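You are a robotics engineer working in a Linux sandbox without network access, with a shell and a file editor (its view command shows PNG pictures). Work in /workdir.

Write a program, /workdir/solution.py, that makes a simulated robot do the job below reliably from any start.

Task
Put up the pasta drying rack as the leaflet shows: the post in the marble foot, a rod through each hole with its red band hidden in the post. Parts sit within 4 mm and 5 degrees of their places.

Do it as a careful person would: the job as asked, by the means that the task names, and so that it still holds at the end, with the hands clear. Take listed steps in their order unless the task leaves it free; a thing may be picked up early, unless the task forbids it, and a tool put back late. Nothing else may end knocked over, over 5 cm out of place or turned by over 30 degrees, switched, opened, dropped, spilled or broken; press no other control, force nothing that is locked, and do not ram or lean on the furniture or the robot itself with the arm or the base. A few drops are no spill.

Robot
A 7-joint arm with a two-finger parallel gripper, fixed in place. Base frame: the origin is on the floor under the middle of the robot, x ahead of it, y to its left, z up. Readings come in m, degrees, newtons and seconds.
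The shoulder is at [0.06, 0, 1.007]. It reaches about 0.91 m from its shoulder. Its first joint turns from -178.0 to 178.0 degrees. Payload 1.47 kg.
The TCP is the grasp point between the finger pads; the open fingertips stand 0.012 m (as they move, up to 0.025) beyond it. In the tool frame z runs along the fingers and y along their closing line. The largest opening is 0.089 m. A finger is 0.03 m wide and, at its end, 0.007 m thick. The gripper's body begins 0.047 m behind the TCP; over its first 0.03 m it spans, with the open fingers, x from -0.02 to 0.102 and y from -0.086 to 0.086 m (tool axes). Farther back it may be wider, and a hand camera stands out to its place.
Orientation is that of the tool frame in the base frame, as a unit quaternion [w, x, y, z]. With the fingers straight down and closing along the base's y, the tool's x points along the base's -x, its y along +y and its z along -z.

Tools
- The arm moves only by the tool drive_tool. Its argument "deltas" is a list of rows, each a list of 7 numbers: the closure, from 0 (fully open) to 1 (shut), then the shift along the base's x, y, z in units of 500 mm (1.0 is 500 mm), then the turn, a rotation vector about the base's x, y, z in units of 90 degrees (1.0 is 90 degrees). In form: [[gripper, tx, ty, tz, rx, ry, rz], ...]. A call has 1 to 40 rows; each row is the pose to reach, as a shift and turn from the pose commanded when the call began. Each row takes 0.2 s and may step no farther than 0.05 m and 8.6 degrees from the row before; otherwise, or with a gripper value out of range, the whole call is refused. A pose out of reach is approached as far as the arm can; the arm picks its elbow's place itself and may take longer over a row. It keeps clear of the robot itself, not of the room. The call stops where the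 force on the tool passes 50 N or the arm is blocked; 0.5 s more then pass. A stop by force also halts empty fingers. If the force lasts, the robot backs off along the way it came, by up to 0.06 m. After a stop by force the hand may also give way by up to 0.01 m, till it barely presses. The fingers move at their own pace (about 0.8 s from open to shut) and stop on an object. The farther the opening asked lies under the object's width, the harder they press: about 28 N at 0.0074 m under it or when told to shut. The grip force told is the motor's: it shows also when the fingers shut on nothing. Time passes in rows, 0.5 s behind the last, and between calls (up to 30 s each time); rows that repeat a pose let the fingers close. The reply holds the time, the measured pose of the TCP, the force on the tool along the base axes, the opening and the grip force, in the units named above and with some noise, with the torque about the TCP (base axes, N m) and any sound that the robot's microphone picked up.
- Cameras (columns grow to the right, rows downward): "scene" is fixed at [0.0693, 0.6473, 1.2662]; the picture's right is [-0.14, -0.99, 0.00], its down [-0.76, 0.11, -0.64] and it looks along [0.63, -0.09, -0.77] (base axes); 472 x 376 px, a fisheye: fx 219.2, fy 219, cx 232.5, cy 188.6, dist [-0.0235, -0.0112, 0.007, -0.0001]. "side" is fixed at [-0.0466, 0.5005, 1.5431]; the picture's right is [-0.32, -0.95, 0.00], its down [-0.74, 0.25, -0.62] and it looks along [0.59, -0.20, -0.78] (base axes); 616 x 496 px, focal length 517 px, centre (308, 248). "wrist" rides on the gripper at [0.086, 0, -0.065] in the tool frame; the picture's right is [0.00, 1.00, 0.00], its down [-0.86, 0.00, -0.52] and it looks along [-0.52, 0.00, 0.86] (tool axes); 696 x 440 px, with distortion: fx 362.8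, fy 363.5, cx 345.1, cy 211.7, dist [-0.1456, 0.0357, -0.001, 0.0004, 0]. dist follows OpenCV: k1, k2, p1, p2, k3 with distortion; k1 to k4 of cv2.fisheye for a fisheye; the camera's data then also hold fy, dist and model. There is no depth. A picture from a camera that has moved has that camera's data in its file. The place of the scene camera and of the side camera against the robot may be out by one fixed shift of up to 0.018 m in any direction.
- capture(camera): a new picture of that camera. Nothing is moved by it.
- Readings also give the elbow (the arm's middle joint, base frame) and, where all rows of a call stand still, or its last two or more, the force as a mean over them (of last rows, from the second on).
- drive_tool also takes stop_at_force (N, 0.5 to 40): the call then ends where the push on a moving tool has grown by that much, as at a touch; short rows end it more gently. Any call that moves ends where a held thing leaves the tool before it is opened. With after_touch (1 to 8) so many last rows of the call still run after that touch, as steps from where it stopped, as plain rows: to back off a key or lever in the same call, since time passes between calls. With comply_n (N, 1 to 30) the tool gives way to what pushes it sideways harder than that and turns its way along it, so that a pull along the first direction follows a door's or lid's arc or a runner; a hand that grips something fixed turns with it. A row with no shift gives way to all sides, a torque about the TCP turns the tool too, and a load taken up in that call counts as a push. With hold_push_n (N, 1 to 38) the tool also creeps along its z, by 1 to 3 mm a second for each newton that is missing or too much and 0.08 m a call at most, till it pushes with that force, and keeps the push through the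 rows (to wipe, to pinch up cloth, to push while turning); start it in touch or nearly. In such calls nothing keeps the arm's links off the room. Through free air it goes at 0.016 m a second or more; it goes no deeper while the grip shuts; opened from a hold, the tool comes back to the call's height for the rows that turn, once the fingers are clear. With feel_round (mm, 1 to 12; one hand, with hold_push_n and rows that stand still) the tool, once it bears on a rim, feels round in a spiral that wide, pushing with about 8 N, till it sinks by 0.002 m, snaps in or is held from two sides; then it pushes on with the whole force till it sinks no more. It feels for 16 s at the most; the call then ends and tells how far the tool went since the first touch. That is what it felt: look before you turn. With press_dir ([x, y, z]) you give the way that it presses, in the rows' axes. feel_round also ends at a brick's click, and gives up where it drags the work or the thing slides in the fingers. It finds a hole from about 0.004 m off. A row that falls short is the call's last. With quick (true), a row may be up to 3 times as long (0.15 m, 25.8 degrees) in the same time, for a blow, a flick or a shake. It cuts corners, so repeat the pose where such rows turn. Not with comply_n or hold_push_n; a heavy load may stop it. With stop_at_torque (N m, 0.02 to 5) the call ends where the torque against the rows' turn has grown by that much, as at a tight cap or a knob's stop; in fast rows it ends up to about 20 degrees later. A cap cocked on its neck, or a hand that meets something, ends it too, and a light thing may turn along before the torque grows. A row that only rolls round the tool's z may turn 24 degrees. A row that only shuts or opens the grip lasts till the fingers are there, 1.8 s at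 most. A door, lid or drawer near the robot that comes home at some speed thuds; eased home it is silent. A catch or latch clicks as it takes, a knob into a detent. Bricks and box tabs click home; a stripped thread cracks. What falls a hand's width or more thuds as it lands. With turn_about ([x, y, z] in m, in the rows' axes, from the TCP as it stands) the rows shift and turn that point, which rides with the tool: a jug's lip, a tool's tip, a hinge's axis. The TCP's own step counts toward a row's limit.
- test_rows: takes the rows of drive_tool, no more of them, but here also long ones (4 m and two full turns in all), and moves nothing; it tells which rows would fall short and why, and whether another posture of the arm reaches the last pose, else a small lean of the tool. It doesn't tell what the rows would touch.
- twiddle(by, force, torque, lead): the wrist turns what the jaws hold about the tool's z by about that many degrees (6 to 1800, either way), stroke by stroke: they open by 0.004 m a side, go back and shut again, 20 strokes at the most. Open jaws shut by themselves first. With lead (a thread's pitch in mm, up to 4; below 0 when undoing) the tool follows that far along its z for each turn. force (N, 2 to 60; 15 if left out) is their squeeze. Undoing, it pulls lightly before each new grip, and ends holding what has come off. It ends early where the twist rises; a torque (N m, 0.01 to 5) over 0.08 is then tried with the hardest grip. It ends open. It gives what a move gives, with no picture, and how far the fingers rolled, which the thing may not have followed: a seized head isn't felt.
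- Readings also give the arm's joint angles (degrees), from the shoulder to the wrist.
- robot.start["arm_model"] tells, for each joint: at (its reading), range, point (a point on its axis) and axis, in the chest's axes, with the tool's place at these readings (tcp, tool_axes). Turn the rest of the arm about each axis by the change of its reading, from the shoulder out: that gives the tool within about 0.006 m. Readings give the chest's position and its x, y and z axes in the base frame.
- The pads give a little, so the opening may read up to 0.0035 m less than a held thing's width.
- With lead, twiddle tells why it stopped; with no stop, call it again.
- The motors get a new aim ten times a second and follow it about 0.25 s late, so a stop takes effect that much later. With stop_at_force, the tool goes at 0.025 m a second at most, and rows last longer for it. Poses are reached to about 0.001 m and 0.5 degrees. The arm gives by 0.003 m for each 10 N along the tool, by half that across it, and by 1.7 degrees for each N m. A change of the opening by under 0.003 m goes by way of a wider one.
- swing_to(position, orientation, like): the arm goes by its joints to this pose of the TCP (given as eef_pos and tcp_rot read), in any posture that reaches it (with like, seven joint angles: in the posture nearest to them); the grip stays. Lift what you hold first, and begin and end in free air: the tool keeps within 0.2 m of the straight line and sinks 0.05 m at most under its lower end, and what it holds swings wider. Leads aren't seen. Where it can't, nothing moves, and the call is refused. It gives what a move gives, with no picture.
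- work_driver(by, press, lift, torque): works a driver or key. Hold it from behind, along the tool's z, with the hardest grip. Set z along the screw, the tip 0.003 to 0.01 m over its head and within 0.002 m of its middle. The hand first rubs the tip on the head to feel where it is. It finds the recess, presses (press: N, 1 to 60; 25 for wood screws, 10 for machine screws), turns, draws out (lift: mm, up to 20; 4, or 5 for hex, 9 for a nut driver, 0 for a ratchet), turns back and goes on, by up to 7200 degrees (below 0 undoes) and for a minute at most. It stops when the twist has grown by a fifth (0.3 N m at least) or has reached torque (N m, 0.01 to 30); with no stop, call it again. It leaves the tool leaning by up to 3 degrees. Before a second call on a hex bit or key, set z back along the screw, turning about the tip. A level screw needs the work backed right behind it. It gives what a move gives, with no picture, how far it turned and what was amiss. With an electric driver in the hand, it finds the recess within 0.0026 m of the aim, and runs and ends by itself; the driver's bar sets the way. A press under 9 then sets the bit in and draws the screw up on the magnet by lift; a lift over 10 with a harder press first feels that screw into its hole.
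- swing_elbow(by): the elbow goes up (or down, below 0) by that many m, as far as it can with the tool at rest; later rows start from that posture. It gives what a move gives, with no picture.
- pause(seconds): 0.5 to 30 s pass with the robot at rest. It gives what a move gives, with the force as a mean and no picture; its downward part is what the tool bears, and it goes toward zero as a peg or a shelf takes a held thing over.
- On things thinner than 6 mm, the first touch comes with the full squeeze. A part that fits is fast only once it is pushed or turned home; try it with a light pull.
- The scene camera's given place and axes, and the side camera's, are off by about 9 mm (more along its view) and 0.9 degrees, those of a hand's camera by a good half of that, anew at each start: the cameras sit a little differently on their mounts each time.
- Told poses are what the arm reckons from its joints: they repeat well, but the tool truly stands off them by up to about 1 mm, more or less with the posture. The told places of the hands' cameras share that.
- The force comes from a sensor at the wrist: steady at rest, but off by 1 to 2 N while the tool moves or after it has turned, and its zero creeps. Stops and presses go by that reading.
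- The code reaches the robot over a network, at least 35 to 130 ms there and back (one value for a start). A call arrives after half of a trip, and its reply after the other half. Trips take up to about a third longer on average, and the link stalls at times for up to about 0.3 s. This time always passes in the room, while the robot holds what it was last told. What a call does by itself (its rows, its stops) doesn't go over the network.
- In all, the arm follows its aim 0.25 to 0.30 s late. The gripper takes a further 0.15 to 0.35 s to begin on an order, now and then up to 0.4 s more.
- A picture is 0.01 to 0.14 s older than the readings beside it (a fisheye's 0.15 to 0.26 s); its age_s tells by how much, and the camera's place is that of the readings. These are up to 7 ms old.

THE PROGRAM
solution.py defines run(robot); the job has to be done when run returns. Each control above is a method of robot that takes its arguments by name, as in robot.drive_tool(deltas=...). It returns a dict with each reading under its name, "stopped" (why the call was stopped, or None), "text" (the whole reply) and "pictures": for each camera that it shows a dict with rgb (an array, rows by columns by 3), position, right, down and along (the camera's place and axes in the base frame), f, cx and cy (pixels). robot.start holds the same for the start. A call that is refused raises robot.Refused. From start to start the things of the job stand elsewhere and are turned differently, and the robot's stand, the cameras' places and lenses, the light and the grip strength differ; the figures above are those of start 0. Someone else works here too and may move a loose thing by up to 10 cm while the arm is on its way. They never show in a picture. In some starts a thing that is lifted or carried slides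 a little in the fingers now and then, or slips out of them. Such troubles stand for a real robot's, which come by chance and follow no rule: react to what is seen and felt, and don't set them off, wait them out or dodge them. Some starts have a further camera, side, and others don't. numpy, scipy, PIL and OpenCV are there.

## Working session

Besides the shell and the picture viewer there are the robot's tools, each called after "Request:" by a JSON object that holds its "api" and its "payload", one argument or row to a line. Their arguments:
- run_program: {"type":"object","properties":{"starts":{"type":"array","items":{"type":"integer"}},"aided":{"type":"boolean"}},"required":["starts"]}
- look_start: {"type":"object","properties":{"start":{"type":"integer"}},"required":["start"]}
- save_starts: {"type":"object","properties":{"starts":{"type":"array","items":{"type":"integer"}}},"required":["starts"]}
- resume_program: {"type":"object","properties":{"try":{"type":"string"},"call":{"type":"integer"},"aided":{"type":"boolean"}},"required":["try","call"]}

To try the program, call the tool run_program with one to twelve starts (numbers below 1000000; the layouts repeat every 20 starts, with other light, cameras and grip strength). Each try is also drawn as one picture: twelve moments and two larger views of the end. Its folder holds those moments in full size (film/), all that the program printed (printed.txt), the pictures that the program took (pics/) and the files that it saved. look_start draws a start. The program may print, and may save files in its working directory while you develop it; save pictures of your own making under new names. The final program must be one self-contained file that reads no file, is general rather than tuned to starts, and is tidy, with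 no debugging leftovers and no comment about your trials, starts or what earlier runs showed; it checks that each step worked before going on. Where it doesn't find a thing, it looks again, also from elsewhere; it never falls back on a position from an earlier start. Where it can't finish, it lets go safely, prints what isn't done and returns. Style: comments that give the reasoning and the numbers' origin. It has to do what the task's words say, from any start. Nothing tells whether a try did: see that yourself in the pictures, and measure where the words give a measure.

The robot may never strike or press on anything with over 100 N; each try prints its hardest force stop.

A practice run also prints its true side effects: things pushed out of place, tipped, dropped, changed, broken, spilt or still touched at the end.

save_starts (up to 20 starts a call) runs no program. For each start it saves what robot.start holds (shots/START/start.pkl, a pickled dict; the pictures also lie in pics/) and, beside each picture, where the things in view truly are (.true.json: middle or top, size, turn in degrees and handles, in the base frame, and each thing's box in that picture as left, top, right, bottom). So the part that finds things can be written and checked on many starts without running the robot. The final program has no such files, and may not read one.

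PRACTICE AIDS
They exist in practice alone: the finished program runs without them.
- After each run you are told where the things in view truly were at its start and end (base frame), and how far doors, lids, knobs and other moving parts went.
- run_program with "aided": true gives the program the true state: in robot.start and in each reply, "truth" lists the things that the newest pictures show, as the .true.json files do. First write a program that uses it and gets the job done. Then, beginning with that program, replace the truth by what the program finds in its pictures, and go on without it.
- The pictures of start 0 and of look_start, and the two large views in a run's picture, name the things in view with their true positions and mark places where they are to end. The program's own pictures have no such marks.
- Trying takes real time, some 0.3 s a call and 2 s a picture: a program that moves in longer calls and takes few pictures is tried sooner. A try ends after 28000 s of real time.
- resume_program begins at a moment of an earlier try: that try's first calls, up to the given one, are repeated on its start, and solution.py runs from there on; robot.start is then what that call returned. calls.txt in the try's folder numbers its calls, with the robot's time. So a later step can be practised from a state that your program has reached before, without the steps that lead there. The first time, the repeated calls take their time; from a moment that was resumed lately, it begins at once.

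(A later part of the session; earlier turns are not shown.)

```bash
cd /workdir; wc -l dev/p*.py; cat dev/p6_work.py
```

```text
  117 dev/p1_geom.py
  338 dev/p2_edges.py
  158 dev/p3_find.py
  371 dev/p4_arm.py
  208 dev/p5_job.py
  471 dev/p6_work.py
    9 dev/plant.py
 1672 total
# ---------------------------------------------------------------- the job
HOVER = 0.06 * Z                # from a grasp up to where the arm may swing
BACK = Pose(-0.07 * Z)          # the same, along the fingers
POST_GAP, ROD_GAP = 0.050, 0.024    # openings that leave 6 to 7 mm on each side
AT_MOUTH = ROD_HALF + POST_R    # what a rod has still to go when its tip is at the hole
BEFORE = AT_MOUTH + 0.012
SIDES = (0, 180)                # the post fits either way round, and so does a rod
# Where along it and at what tilt a rod may be taken, with a cost. The first grip brings it
# home in one stroke with its tip in view. The others are for a cramped arm, a rod under
# the rack, or one flat on the table. All miss the rest's bars, 0.08 m from the middle.
ROD_GRIPS = {(-0.05, 20): 0, (0.03, 20): 0, (-0.11, 20): 1.2,
             (-0.05, 8): 1, (0.03, 8): 0.5, (-0.11, 8): 2.5}
HIDDEN = POST_R - BAND_HALF     # a rod may be this far from home before its band shows
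LEAN = 3.0                      # degrees that the post gives in its socket to a light push


def grasp(part, along, tilt, roll=0, end=1):
    """Tool pose that holds a lying part at this point of its axis. The camera is toward
    the part's -z (with end -1, its +z); the fingers lean away from it by tilt, and aside
    by roll. Their tips go 0.006 m past the axis, but stay 0.0015 m over the table. Where
    that leaves under 0.0015 m, there is no grasp."""
    point, ahead = part.pose(end * along * Z), end * part.pose.R[:, 2]
    point[2] = max(point[2], TABLE_Z + part.shape.radius)
    R = turn(roll * ahead) @ hand_axes(azimuth_of(ahead), tilt + np.degrees(np.arcsin(ahead[2])))
    corner = np.abs(R[2, :2]) @ [0.015, part.shape.radius + 0.013]
    past = min(0.006, (point[2] - corner - TABLE_Z - 0.0015) / -R[2, 2])
    if past < 0.0015:
        return None
    return Pose(point + (past - tip_depth(2 * part.shape.radius)) * R[:, 2], R)


def rod_in_tool(rod, hold):
    """The pose that a rod has in this grasp, with z toward its tip and x to the hand."""
    held = hold.inv() * rod.pose
    ahead = held.R[:, 2] * -np.sign(held.R[0, 2])
    return Pose(held.p, np.column_stack([np.cross(ahead, Y), -Y, ahead]))


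def zigzag(first, last, count):
    """Rows (to go, dip, up) from first to last that go 0.001 m up and down by turns.
    Each comes twice, to give the arm time to follow."""
    rows = np.column_stack([np.linspace(first, last, count), 0.001 * (-1) ** np.arange(count)])
    return np.repeat(rows, 2, axis=0)


class Job(Bench):
    def __init__(self, robot):
        super().__init__(robot)
        self.way_out = []       # poses by which the hand gets back to free air
        self.origin = None      # where the part in the fingers lay

    # ------------------------------------------------------------ holding
    def take(self, part, gap=0):
        """Shut the fingers on the part. The pads give by up to 0.0035 m."""
        arm = self.arm
        arm.grip(gap)
        if not -0.004 < arm.gap - 2 * part.shape.radius < 0.002:
            raise Setback("the fingers missed the part")
        arm.load, arm.held = part, arm.pose.inv() * part.pose
        self.update_room()

    def pick_up(self, part, hold):
        arm = self.arm
        self.way_out, self.origin = [hold.shifted(HOVER)], part.pose
        arm.move(hold.shifted(0.6 * HOVER), hold, limit=6, step=0.005)
        self.take(part)
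        arm.move(hold.shifted(HOVER), step=0.008)
        self.way_out = []
        self.check_load(arm.look())

    def release(self):
        """Let go, and take the hand back along its fingers."""
        arm = self.arm
        gap = ROD_GAP if arm.load.shape is ROD else POST_GAP + 0.02
        arm.load, self.way_out = None, [arm.aim * BACK]
        arm.grip(gap)
        self.update_room()
        self.withdraw()

    def withdraw(self):
        """Back to free air. A load that is caught would drag the rack, so it is let go."""
        way, self.way_out = self.way_out, []
        if way and not self.arm.slide(*way, limit=7, step=0.005) and self.arm.load:
            self.release()

    def put_back(self):
        """Lay the load down where it was taken from; failing that, on what is under it."""
        arm = self.arm
        hold = self.origin * arm.held.inv()
        if not arm.travel({"back": (0, [hold.shifted(1.5 * HOVER), hold])}):
            hold = arm.aim.shifted((hold.p[2] - arm.aim.p[2]) * Z)
        arm.slide(hold, limit=4, step=0.004)
        self.release()

    def see_load(self, view, others=()):
        """Fit the load, which may have swung round the pads, sunk or slid lengthwise. Gives
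        the share of its outline that agrees."""
        arm, part = self.arm, self.arm.load
        slips = product(range(-21, 22, 3), np.linspace(-0.003, 0.009, 5),
                        np.linspace(-0.008, 0.008, 5))
        guesses = [arm.pose * Pose(PADS + sunk * Z, turn(Y * angle)) * Pose(-PADS) * arm.held
                   * Pose(slid * Z) for angle, sunk, slid in slips]
        # Seen along its axis a rod has no flanks, and would fit anything.
        guesses = [pose for pose in guesses if np.hypot(*pose.inv()(view.camera.p)[:2]) > 0.02]
        refit([view], part, guesses, (2, 1, 3, 1, 3, 0.4), others)
        trace("held", arm.held.inv() * arm.pose.inv() * part.pose, part.seen, part.share, arm.gap)  #DEV
        return part.share

    def check_load(self, view):
        arm = self.arm
        if self.see_load(view) < 0.6:
            self.withdraw()
            self.put_back()
            raise Setback("the part sat askew in the fingers")
        arm.held = arm.pose.inv() * arm.load.pose

    # ------------------------------------------------------------ the post
    def tenon_pose(self, held, side, lean, inset, depth):
        """Tool pose with the post leaning, so that one corner of its tenon is lowest. That
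        corner is inset from the socket's own in both directions, and depth under the rim."""
        toward = np.array([np.sign(held.R[2, 0]), 1, 0])
        corner = toward * [*TENON, 0]
        R = turn(np.cross(Z, toward) * lean)
        post = Pose(corner - inset * toward - depth * Z - R @ (corner - TENON_LEN * Z), R)
        return self.foot.pose * Pose(R=turn(Z * side)) * post * held.inv()

    def post_ways(self, held):
        """Ways into the socket: over it, at its rim, home."""
        stages = (7, 0.004, -0.04), (7, 0.004, 0), (0, 0, TENON_LEN)
        return {side: (0, [self.tenon_pose(held, side, *stage) for stage in stages])
                for side in SIDES}

    def lift_post(self):
        """Take the post near its centre of mass, 0.12 m over the shoulder. The more the
        fingers lean toward the tenon, the less the hand has to turn up to stand it."""
        arm = self.arm
        if not self.post:
            raise Setback("the post is not to be seen")
        middle = self.post.pose(0.09 * Z)
        heading = azimuth_of(self.post.pose.R[:, 2]) - arm.bearing(middle)
        view = self.look_at(middle, 0.32, 0, heading + np.array([-10, 10, -90, 90]))
        self.post = post = find_post(view)
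        if not post:
            raise Setback("the post is no longer where it lay")
        self.update_room()
        trace("post", post.pose(0.117 * Z), post.share)  #DEV
        others = [part for part in self.room.parts if part is not post]
        options = {}
        for along, tilt in product((0.115, 0.09, 0.15), (-35, -25, -15, -5, 5)):
            hold = grasp(post, along, tilt)
            way = hold and [hold.shifted(HOVER), hold]
            if way and hand_room(way, POST_GAP, others) > 0:
                held = hold.inv() * post.pose
                cost = arm.least_cost(self.post_ways(held), laden_balls(POST, held))
                if cost < np.inf:
                    options[along, tilt] = (cost + 30 * abs(along - 0.115), way)
        arm.grip(POST_GAP)
        choice = arm.travel(options)
        if not choice:
            raise Setback("the post lies where the hand can't take it")
        fit([arm.look()], [post.expect(post.pose, (0.7, 2, 2, 1, 0.5, 0.3))], 12)
        trace("post", post.prior.inv() * post.pose, post.seen, post.share)  #DEV
        hold = grasp(post, *choice)
        if post.share < 0.8 or not hold:
            raise Setback("the post is no longer where it lay")
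        self.pick_up(post, hold)

    def sink_tenon(self, side):
        """Neither tenon nor socket is bevelled. So the tenon goes in corner first, which
        forgives 4 mm, is pushed into the socket's corner, and only then stood upright.
        Says whether it went home."""
        arm, tool = self.arm, partial(self.tenon_pose, self.arm.held, side)

        def depth(lean, inset):
            return (tool(lean, inset, 0).p - arm.pose.p)[2]

        self.way_out = [tool(3, 0.002, -0.01), tool(7, 0.004, -0.04)]
        arm.slide(tool(7, 0.004, -0.025), limit=4, step=0.004)
        if arm.slide(tool(7, 0.004, 0.015), limit=3, step=0.0015):
            raise Setback("the foot isn't under the post")
        touch = depth(7, 0.004)
        if touch < -0.012:
            raise Setback("the post met something before the foot")
        arm.slide(tool(7, -0.002, touch), limit=10, step=0.001)
        arm.slide(tool(7, -0.002, touch + 0.003), limit=6, step=0.001)
        arm.slide(tool(3, -0.0015, touch + 0.003), tool(0, -0.001, touch + 0.003), limit=10)
        arm.slide(tool(0, 0, depth(0, 0)), limit=10)
        arm.slide(tool(0, 0, touch + TENON_LEN + 0.005), limit=8, step=0.0015)
        trace("touch", touch, "sunk", depth(0, 0), arm.force)  #DEV
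        # At the first touch the corner was in by up to 4 mm already.
        return -0.007 < depth(0, 0) - touch - TENON_LEN < 0.003

    def plant_post(self):
        """The grip may roll the post by some degrees, unseen, and the socket forgives
        about two. So each further try turns it a little."""
        arm = self.arm
        side = arm.travel(self.post_ways(arm.held))
        if side is None:
            raise Setback("no clear way to the socket")
        for twist in (0, -2.5, 2.5, -5, 5):
            self.check_load(arm.look())
            if self.sink_tenon(side + twist):
                break
            arm.move(*self.way_out, limit=10, step=0.003)
        else:
            raise Setback("the tenon didn't go into the socket")
        self.seat = self.foot.pose * Pose(R=turn(Z * side))
        self.post = Part(SHAFT, self.seat)
        self.release()
        self.measure_rack(self.circle_rack(), [])
        if abs(self.post.pose.p[2] - FOOT_TOP) > 0.003:
            raise Setback("the post isn't down on the foot")

    # ------------------------------------------------------------ the rods
    def rod_pose(self, held, k, side, to_go, dip=0, up=0, right=0):
        """Tool pose with the rod on the line of hole k, to_go short of home. With a dip
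        (degrees) it slopes down to the far mouth; with one under 0, to the near mouth."""
        mouth = np.sign(dip) * POST_R
        return (self.hole(k, side) * Pose([up, right, mouth], turn(Y * -dip))
                * Pose(-(mouth + to_go) * Z) * held.inv())

    def to_go(self, k, side):
        return -self.hole(k, side).inv()(self.arm.load.pose.p)[2]

    def stroke_end(self, held, k, side):
        """What the rod has still to go when the hand has come within 6 mm of the post."""
        return next(to_go for to_go in np.arange(0, 1, 0.005) if hand_room(
            [self.rod_pose(held, k, side, to_go)], ROD_GAP, [self.post]) > 0.006)

    def rod_ways(self, held, k, side, wide=1):
        """Ways into hole k: a pose to look from, the tip before the hole, the stroke's end.
        The first is up and aside by as much as brings the post out from behind the
        fingers; best to the right, where no lower rod is."""
        sight = wide * np.linalg.norm(held(AT_MOUTH * Z) - self.arm.mount.pose.p)
        tool = partial(self.rod_pose, held, k, side)
        stroke = [tool(BEFORE), tool(self.stroke_end(held, k, side))]
        return {right: (cost, [tool(BEFORE, 0, 0.22 * sight, right * sight), *stroke])
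                for cost, right in ((0, 0.4), (0.4, -0.4))}

    def grip_cost(self, k, side, grip):
        """How ill a grip suits hole k: the strain, and 1 more if it takes a second stroke."""
        rod = Part(ROD, lying(REST_Z * Z, 0))
        held = rod_in_tool(rod, grasp(rod, *grip))
        strain = self.arm.least_cost(self.rod_ways(held, k, side), laden_balls(ROD, held))
        return ROD_GRIPS[grip] + strain + (self.stroke_end(held, k, side) > 0)

    def carry_cost(self, k, side, rod):
        """How far round the post the rod has to go, in units of 100 degrees. A long way
        leads over the rack, where a rod that falls is hard to get back."""
        _, aside, beyond = self.hole(k, side).inv()(rod.pose.p)
        return abs(azimuth_of([-beyond, aside])) / 100

    def lift_rod(self, k):
        """Of the rods handy for this hole, the one nearest to the foot goes first, before
        the rack grows over it."""
        arm = self.arm
        grip_costs = {entry: self.grip_cost(k, *entry) for entry in product(SIDES, ROD_GRIPS)}
        trace("costs", list(grip_costs.values()))  #DEV

        def cost(rod, *grips):
            return min(grip_costs[side, grip] + self.carry_cost(k, side, rod)
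                       for side, grip in product(SIDES, grips))

        arm.grip(ROD_GAP)
        for rod in sorted(self.loose, key=lambda rod: (
                cost(rod, *ROD_GRIPS) + 2 * rod.distance(self.foot.pose.p))):
            others = [part for part in self.room.parts if part is not rod]
            options = {}
            for grip, roll, end in product(ROD_GRIPS, (0, -15, 15), (1, -1)):
                hold = grasp(rod, *grip, roll, end)
                if hold and cost(rod, grip) < np.inf:
                    way = [hold.shifted(HOVER), hold]
                    if (hand_room(way, ROD_GAP, self.rack) > 0.012
                            and hand_room(way, ROD_GAP, others) > 0):
                        options[(*grip, roll, end)] = (cost(rod, grip) + abs(roll) / 40, way)
            choice = arm.travel(options)
            if choice:
                break
        else:
            raise Setback("no rod lies where the hand can take it")
        guesses = [rod.pose * Pose([up, aside, 0])
                   for up, aside in product((-0.008, 0, 0.008), (-0.005, 0, 0.005))]
        refit([arm.look()], rod, guesses, (0.7, 4, 4, 2, 0.5, 0.01), self.rack)
        trace("rod", rod.prior.inv() * rod.pose, rod.pose.p[2], rod.seen, rod.share)  #DEV
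        hold = grasp(rod, *choice)
        if rod.share < 0.7 or not hold:
            raise Setback("the rod is no longer where it lay")
        rod.pose = hold * rod_in_tool(rod, hold)
        self.loose.remove(rod)
        self.pick_up(rod, hold)

    def push_rod(self, k, side, goal):
        """Slide the held rod along its hole, till it has that much to go; says whether it
        got there. 7 N at the top hole would tip the foot, so the push stops at 4 N.

        The least rubbing drags the loose post into a lean, and a level rod then wedges in
        the slanting hole. So the rod dips as the hole would. Wagging it through the hole's
        1.2 mm of play first lets the tip slip in, and at the end lets the post fall back."""
        arm, tool = self.arm, partial(self.rod_pose, self.arm.held, k, side)
        start, entry = self.to_go(k, side), []
        if start > AT_MOUTH > goal:
            start = AT_MOUTH - 0.012
            entry = zigzag((AT_MOUTH, 0), (start, 0), 7)
        dip = np.clip(np.degrees((start - goal) / HOLE_Z[k]), -LEAN, LEAN)
        give = HOLE_Z[k] * np.radians(dip)
        stroke = [*entry, (start, 0), (start - give, dip), (goal, dip)]
        arrived = arm.slide(*starmap(tool, stroke), limit=4, step=0.003)
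        trace("pushed" if arrived else "JAM", k, self.hole(k, side).inv() * arm.load.pose, (arm.force @ self.hole(k, side).R).round(1))  #DEV
        if not arrived:
            goal = self.to_go(k, side) + give
        arm.slide(tool(goal, dip), *starmap(tool, zigzag((goal, dip), (goal, 0), 5)), tool(goal),
                  step=0.003)
        return arrived

    def sight_hole(self, k, wide):
        """Go to look at hole k, and give the side. Rod and post are measured in one picture,
        so most errors of the arm cancel."""
        arm = self.arm
        choice = arm.travel({
            (side, right): (cost + self.carry_cost(k, side, arm.load), way) for side in SIDES
            for right, (cost, way) in self.rod_ways(arm.held, k, side, wide).items()})
        if not choice:
            raise Setback("no clear way to the hole")
        view = arm.look()
        self.check_load(view)
        self.measure_post([view])
        trace_fit([view], [self.post, arm.load])  #DEV
        return choice[0]

    def on_line(self, k, within, share):
        """Whether the held rod is seen to point at hole k, or to run through it."""
        arm = self.arm
        recognised = self.see_load(arm.look(), [self.post]) > share
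        trace("on line", arm.load.pose.inv()(self.hole(k).p) * 1000)  #DEV
        return recognised and np.hypot(*arm.load.pose.inv()(self.hole(k).p)[:2]) < within

    def thread_rod(self, k):
        """The rod may shift in the fingers at any time, so it is looked at before the push,
        and again before it is let go. One that binds 0.025 m deep or more hangs there
        safely, and can be taken afresh. Else it is drawn back for another try."""
        arm, doubted = self.arm, False
        for wide in (1, 1.3, 1.15, 1):
            side = self.sight_hole(k, wide)
            tool = partial(self.rod_pose, arm.held, k, side)
            self.way_out = [arm.aim]
            arm.move(tool(BEFORE), step=0.012)
            self.way_out = []
            if self.on_line(k, 0.003, 0.6):
                arm.move(tool(AT_MOUTH + 0.006))
                self.push_rod(k, side, self.stroke_end(arm.held, k, side))
                threaded = self.to_go(k, side) < AT_MOUTH - 0.025
                # Only a short piece shows now, wood against wood. So less agreement has to
                # do, and the look may overrule the feel only once.
                if threaded and not doubted and not self.on_line(k, 0.006, 0.5):
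                    threaded, doubted = False, True
                if threaded or not self.push_rod(k, side, BEFORE):
                    self.placed[k] = arm.load
                    self.release()
                    return
            arm.move(tool(BEFORE + 0.01, up=0.03))
        raise Setback("the rod doesn't find its hole")

    def shift_rod(self, k):
        """Take the rod in hole k again and bring it home, or as near as the grip allows.
        A light grip, 3 mm under its width, lets it settle. Where higher rods are in the
        way, the hand comes flat at its end."""
        arm, rod = self.arm, self.placed[k]
        others = [part for part in self.room.parts if part is not rod]
        grips = [(along, 20) for along in (0.03, -0.01, -0.055, -0.08, -0.105)]
        options = {}
        for side, grip in product(SIDES, grips + [(-0.115, 50), (-0.115, 75)]):
            home = self.hole(k, side)
            hold = grasp(rod, *grip, end=np.sign(rod.pose.R[:, 2] @ home.R[:, 2]))
            held = rod_in_tool(rod, hold)
            end = self.stroke_end(held, k, side)
            way = [hold * BACK, hold, self.rod_pose(held, k, side, end)]
            room = hand_room([*way, way[-1] * BACK], ROD_GAP, others)
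            if room > 0.002 and (end == 0 or end + 0.02 < -home.inv()(rod.pose.p)[2]):
                options[side, grip, end] = (0.003 / room + (end > 0) + 10 * end, way)
        arm.grip(ROD_GAP)
        choice = arm.travel(options)
        if not choice:
            raise Setback("the hand can't get at a rod that isn't home")
        (side, _, end), (outside, hold, _) = choice, options[choice][1]
        rod.pose, self.way_out = hold * rod_in_tool(rod, hold), [outside]
        arm.move(hold, limit=4, step=0.004)
        self.take(rod, 2 * ROD_R - 0.003)
        self.push_rod(k, side, end)
        self.release()

    def centre_rod(self, k, within):
        """Look at the rod from the side, and shift it till it is that near to home. The
        place to look from changes, since a wooden floor behind an end can mislead."""
        for allowed, aside in zip(np.linspace(within, HIDDEN, 5), (-15, 20, -25, 12, -15)):
            view = self.view_rack(azimuth_of(self.hole(k).R[:, 1]),
                                  (aside, 180 + aside, -aside, 180 - aside))
            self.measure_rack([view], [k])
            if k not in self.placed:
                raise Setback("the rod isn't in its hole")
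            if abs(self.offset(k)) < allowed:
                return
            self.shift_rod(k)
        raise Setback("a rod doesn't stay in the middle")

    # ------------------------------------------------------------ the whole
    def recover(self):
        """After a setback: open fingers that hold nothing, and get back to free air."""
        arm = self.arm
        with suppress(Setback):
            arm.rest()
        if not arm.load and arm.opening < ROD_GAP:
            arm.grip(max(arm.gap + 0.012, ROD_GAP))
            self.way_out = self.way_out or [arm.aim.shifted(HOVER / 2)]
        self.withdraw()

    def work(self):
        """Do what is left to do, in the leaflet's order: the post, then the rods from the
        lowest up."""
        arm = self.arm
        self.take_stock()
        if not self.standing:
            if not arm.load:
                self.lift_post()
            self.plant_post()
        for k in HOLES:
            if k not in self.placed:
                if not arm.load:
                    self.lift_rod(k)
                self.thread_rod(k)
                self.centre_rod(k, HIDDEN / 2)      # the other half is for the look's error
                arm.whim = 0
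            elif abs(self.offset(k)) > HIDDEN and not arm.load:
                self.centre_rod(k, HIDDEN)
        self.measure_rack(self.circle_rack(), HOLES)
        for k in [k for k in self.placed if abs(self.offset(k)) > HIDDEN]:
            self.centre_rod(k, HIDDEN)
        if self.undone():
            raise Setback("the last look found a fault")

    def undone(self):
        faults = [] if self.standing else ["the post isn't in the foot"]
        for k in HOLES:
            if k not in self.placed:
                faults.append(f"hole {k + 1} has no rod")
            elif abs(self.offset(k)) > HIDDEN:
                faults.append(f"rod {k + 1} is {1000 * abs(self.offset(k)):.0f} mm off its middle")
        return faults


def run(robot):
    """Work on after each setback, till six in a row have brought nothing."""
    job = Job(robot)
    fewest, in_a_row = np.inf, 0
    while in_a_row < 6:
        try:
            job.recover()
            if in_a_row > 1 and job.arm.load:
                job.put_back()      # to take it another way
            job.work()
            print("The rack is up.")
            return
        except Setback as setback:
            print(f"Setback: {setback}.")
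        left = len(job.undone())
        fewest, in_a_row = min(fewest, left), 1 if left < fewest else in_a_row + 1
        job.arm.whim = in_a_row - 1
    with suppress(Setback):
        job.recover()
        if job.arm.load:
            job.put_back()
    print("Not done: " + "; ".join(job.undone() or ["the last check"]) + ".")
```

```bash
cd /workdir; cat dev/p5_job.py
```

```text
# ---------------------------------------------------------------- taking stock
DROOP = 2.0     # degrees that a rod hangs in its hole, by the play, when it sticks out


class Bench:
    """What is known of the things on the table, and the looking that finds it out."""

    def __init__(self, robot):
        self.room = Room()
        self.arm = Arm(robot, self.room)
        self.foot = self.post = self.seat = None
        self.loose = []         # rods that lie about
        self.placed = {}        # rods in the post, by hole
        self.calibrated = False

    @property
    def standing(self):
        return self.post is not None and self.post.shape is SHAFT

    @property
    def rack(self):
        return [self.post, *self.placed.values()] if self.standing else []

    def update_room(self):
        parts = [self.foot, self.post, *self.loose, *self.placed.values()]
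        self.room.parts = [part for part in parts if part and part is not self.arm.load]

    def hole(self, k, side=0):
        """The pose of a rod that is home in hole k; side (0 or 180) turns it round."""
        return self.post.pose * lying(HOLE_Z[k] * Z, HOLE_TURN[k] + side)

    def offset(self, k):
        """How far the rod in hole k is from home, along the hole."""
        return self.hole(k).inv()(self.placed[k].pose.p)[2]

    def look_at(self, target, distance, tilt, headings=(-25, 25)):
        """A view that has the target over the fingers, or beside their load. headings
        count from the target's bearing; straight along it the last joint is at its end.
        They come in pairs, the best first. More tilt brings the hand nearer to the robot,
        where the reach calls for it."""
        arm = self.arm
        sight = turn(Y * -24) @ turn(X * (25 if arm.load else 0)) @ Z
        options = {}
        for (rank, heading), more in product(enumerate(headings), (0, 15, 30)):
            R = hand_axes(arm.bearing(target) + heading, tilt + more)
            vantage = Pose(target - R @ (distance * sight + arm.mount.pose.p), R)
            options[heading, more] = (more / 30 + rank // 2 / 2, [vantage])
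        if not arm.travel(options):
            raise OutOfReach("no clear way to a place to look from")
        return arm.look()

    def scan(self, spots):
        """Views from high above of those spots that the arm can look at."""
        for spot in spots:
            with suppress(OutOfReach):
                yield self.look_at(spot, 0.55, -8)

    def locate_foot(self):
        """Look for the foot where it was, then all round the robot's front."""
        under = self.arm.chain.shoulder * [1, 1, 0] + FOOT_TOP * Z
        spots = [under + reach * level(bearing)
                 for reach in (0.45, 0.6) for bearing in (15, -30, 60, -75, 105)]
        for view in self.scan([self.foot.pose.p, *spots] if self.foot else spots):
            foot = find_foot(view)
            if foot and (foot.shape is FOOT or self.standing):
                if self.calibrated:
                    level_foot(foot)
                    fit([view], [foot], 6, self.rack)
                return foot
        raise Setback("the marble foot is not to be seen")

    def move_rack(self, pose):
        """Believe the post to stand at this pose, and its rods to have gone with it."""
        for rod in self.placed.values():
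            rod.pose = pose.nudged(self.post.pose.offset(rod.pose))
        self.post.pose = pose

    def follow_rack(self):
        """The rack has gone where its foot is; its holes and rods tell how it is turned."""
        centre = self.foot.pose.p
        self.move_rack(Pose(centre, self.seat.R))
        views = self.circle_rack()
        clear = [view.clear() for view in views]

        def mark(angle):
            about = Pose(centre, turn(Z * angle)) * Pose(-centre)
            rack = [Part(part.shape, about * part.pose) for part in self.rack]
            return sum(nearness(views, clear, part, rack) for part in rack)

        self.seat = self.post.pose * Pose(R=turn(Z * max(range(-60, 61, 2), key=mark)))
        self.measure_rack(views, HOLES)

    def view_rack(self, azimuth, turns):
        """A slanting view of the rack, heading for this azimuth plus one of the turns."""
        middle = self.post.pose(0.15 * Z)
        return self.look_at(middle, 0.32, 20, np.add(turns, azimuth - self.arm.bearing(middle)))

    def circle_rack(self):
        """Two views across each other, so that no rod is seen end on in both."""
        first = self.view_rack(self.arm.bearing(self.post.pose.p), (-45, 45, -25, 25))
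        return [first, self.view_rack(azimuth_of(first.camera.R[:, 2]), (-90, 90, -60, 60))]

    def measure_post(self, views):
        """Fit the standing post. One view tells little of its distance, so every fit starts
        from its seat: the pose at which two views last saw it."""
        self.move_rack(self.seat)
        post = Part(SHAFT, self.seat, (1, 1, 0.7, 0.2, 0.2, 0.7))
        fit(views, [post], 10, [rod for rod in (self.arm.load, *self.placed.values()) if rod])
        trace("post", post.prior.inv() * post.pose, post.pose.p * 1000, post.seen, post.share)  #DEV
        if post.share < 0.6:
            raise Setback("the post doesn't stand where it should")
        self.move_rack(post.pose)
        if len(views) > 1:
            self.seat = post.pose

    def measure_rack(self, views, holes):
        """Fit the standing post, and see if and where a rod sits in each of these holes."""
        self.measure_post(views)
        for k in holes:
            home = self.hole(k)
            rod = self.placed.pop(k, None) or Part(ROD, home)
            guesses = [home * Pose(R=turn(Y * -DROOP * np.clip(e / 0.03, -1, 1))) * Pose(e * Z)
                       for e in np.arange(-0.14, 0.141, 0.005)]
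            refit(views, rod, guesses, (1, 0.5, 5, 1, 0.5, 0.01), self.rack)
            if rod.share > 0.5: trace("   sits", k, home.inv()(rod.pose.p) * 1000, np.degrees(rod.pose.R[2, 2]), rod.seen, rod.share)  #DEV
            if rod.seen > 30 and rod.share > 0.65:
                # Its axis has to pass through the hole's middle.
                rod.pose = rod.pose * Pose(rod.pose.inv()(home.p) * [1, 1, 0])
                self.placed[k] = rod
        trace_fit(views, self.rack)  #DEV
        self.update_room()

    def find_loose(self):
        """Look round the foot till all that isn't yet built in is found; gives the views."""
        centre, outward = self.foot.pose.p, self.arm.bearing(self.foot.pose.p)
        spots = [(0, 0), (-0.08, -0.28), (-0.08, 0.28), (-0.2, 0), (0.05, -0.4), (0.05, 0.4),
                 (-0.25, -0.4), (-0.25, 0.4)]
        post, rods, views = self.post if self.standing else None, [], []
        for view in self.scan(centre + turn(Z * outward) @ [*spot, 0] for spot in spots):
            views.append(view)
            post = post or find_post(view)
            for rod in find_rods(view):
                # Rods lie 0.045 m apart on their rests; half of that tells them apart.
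                if all(np.linalg.norm(rod.pose.p - known.pose.p) > 0.022 for known in rods):
                    rods.append(rod)
            if post and len(rods) + len(self.placed) >= len(HOLES):
                break
        self.post, self.loose, self.room.floor = post, rods, TABLE_Z
        self.room.leaflet = find_leaflet(views, self.foot, outward) or self.room.leaflet
        self.update_room()
        trace("survey", self.foot.pose, self.room.leaflet, len(self.loose), self.post and self.post.pose(0.117 * Z))  #DEV
        return views

    def calibrate(self, views):
        """The camera sits some 5 mm off its told place and the joints 0.2 degrees off
        their readings, but the holes leave under a millimetre. Both errors follow from
        asking that the foot and the rods lie at one place, seen from all sides."""
        level_foot(self.foot)
        for rod in self.loose:
            rod.expect(lying([*rod.pose.p[:2], REST_Z], azimuth_of(rod.pose.R[:, 2])),
                       (0.3, 20, 20, 5, 0.05, 0.01))
        parts = [self.foot, *self.loose]
        for count in range(1, len(views) + 1):
            fit(views[:count], parts, 10, calibrate=True)
        way_round = np.sign(self.arm.joints[6])     # so that the last joint unwinds
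        for heading, tilt, distance in ((30, 15, 0.3), (90, 28, 0.28), (170, -22, 0.32),
                                        (-95, 28, 0.28), (-40, -20, 0.22)):
            with suppress(OutOfReach):
                views.append(self.look_at(self.foot.pose.p, distance, tilt, [way_round * heading]))
                fit(views, parts, 14, calibrate=True)
        trace("mount", self.arm.mount.prior.inv() * self.arm.mount.pose, np.degrees(self.arm.zeros.off).round(2), self.foot.pose, [round(p.share, 2) for p in parts])  #DEV
        if self.foot.share < 0.88:
            raise Setback("the views of the foot don't agree")
        self.calibrated = True

    def find_rack(self):
        if self.standing:
            with suppress(Setback):     # most likely it is where it was
                self.measure_rack(self.circle_rack(), HOLES)
                return
        self.foot = self.locate_foot()
        if self.standing and self.foot.shape is FOOT:       # the socket is empty after all
            self.post, self.placed = None, {}
        self.update_room()
        if self.standing:
            self.follow_rack()

    def take_stock(self):
        self.find_rack()
        if self.arm.load:
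            return
        before = self.loose
        views = self.find_loose()
        if not self.calibrated:
            self.calibrate(views)
            return
        for rod in self.loose:      # it takes two views to tell how high a fallen rod lies
            if all(np.linalg.norm(rod.pose.p - old.pose.p) > 0.01 for old in before):
                with suppress(OutOfReach):
                    views.append(self.look_at(rod.pose.p, 0.4, 5, (-80, 80, -50, 50)))
            fit(views, [rod], 8, self.rack)


def level_foot(foot):
    """Expect the foot flat on the table."""
    foot.expect(Pose([*foot.pose.p[:2], FOOT_TOP], foot.pose.R), (20, 20, 0.3, 0.01, 0.01, 5))
```

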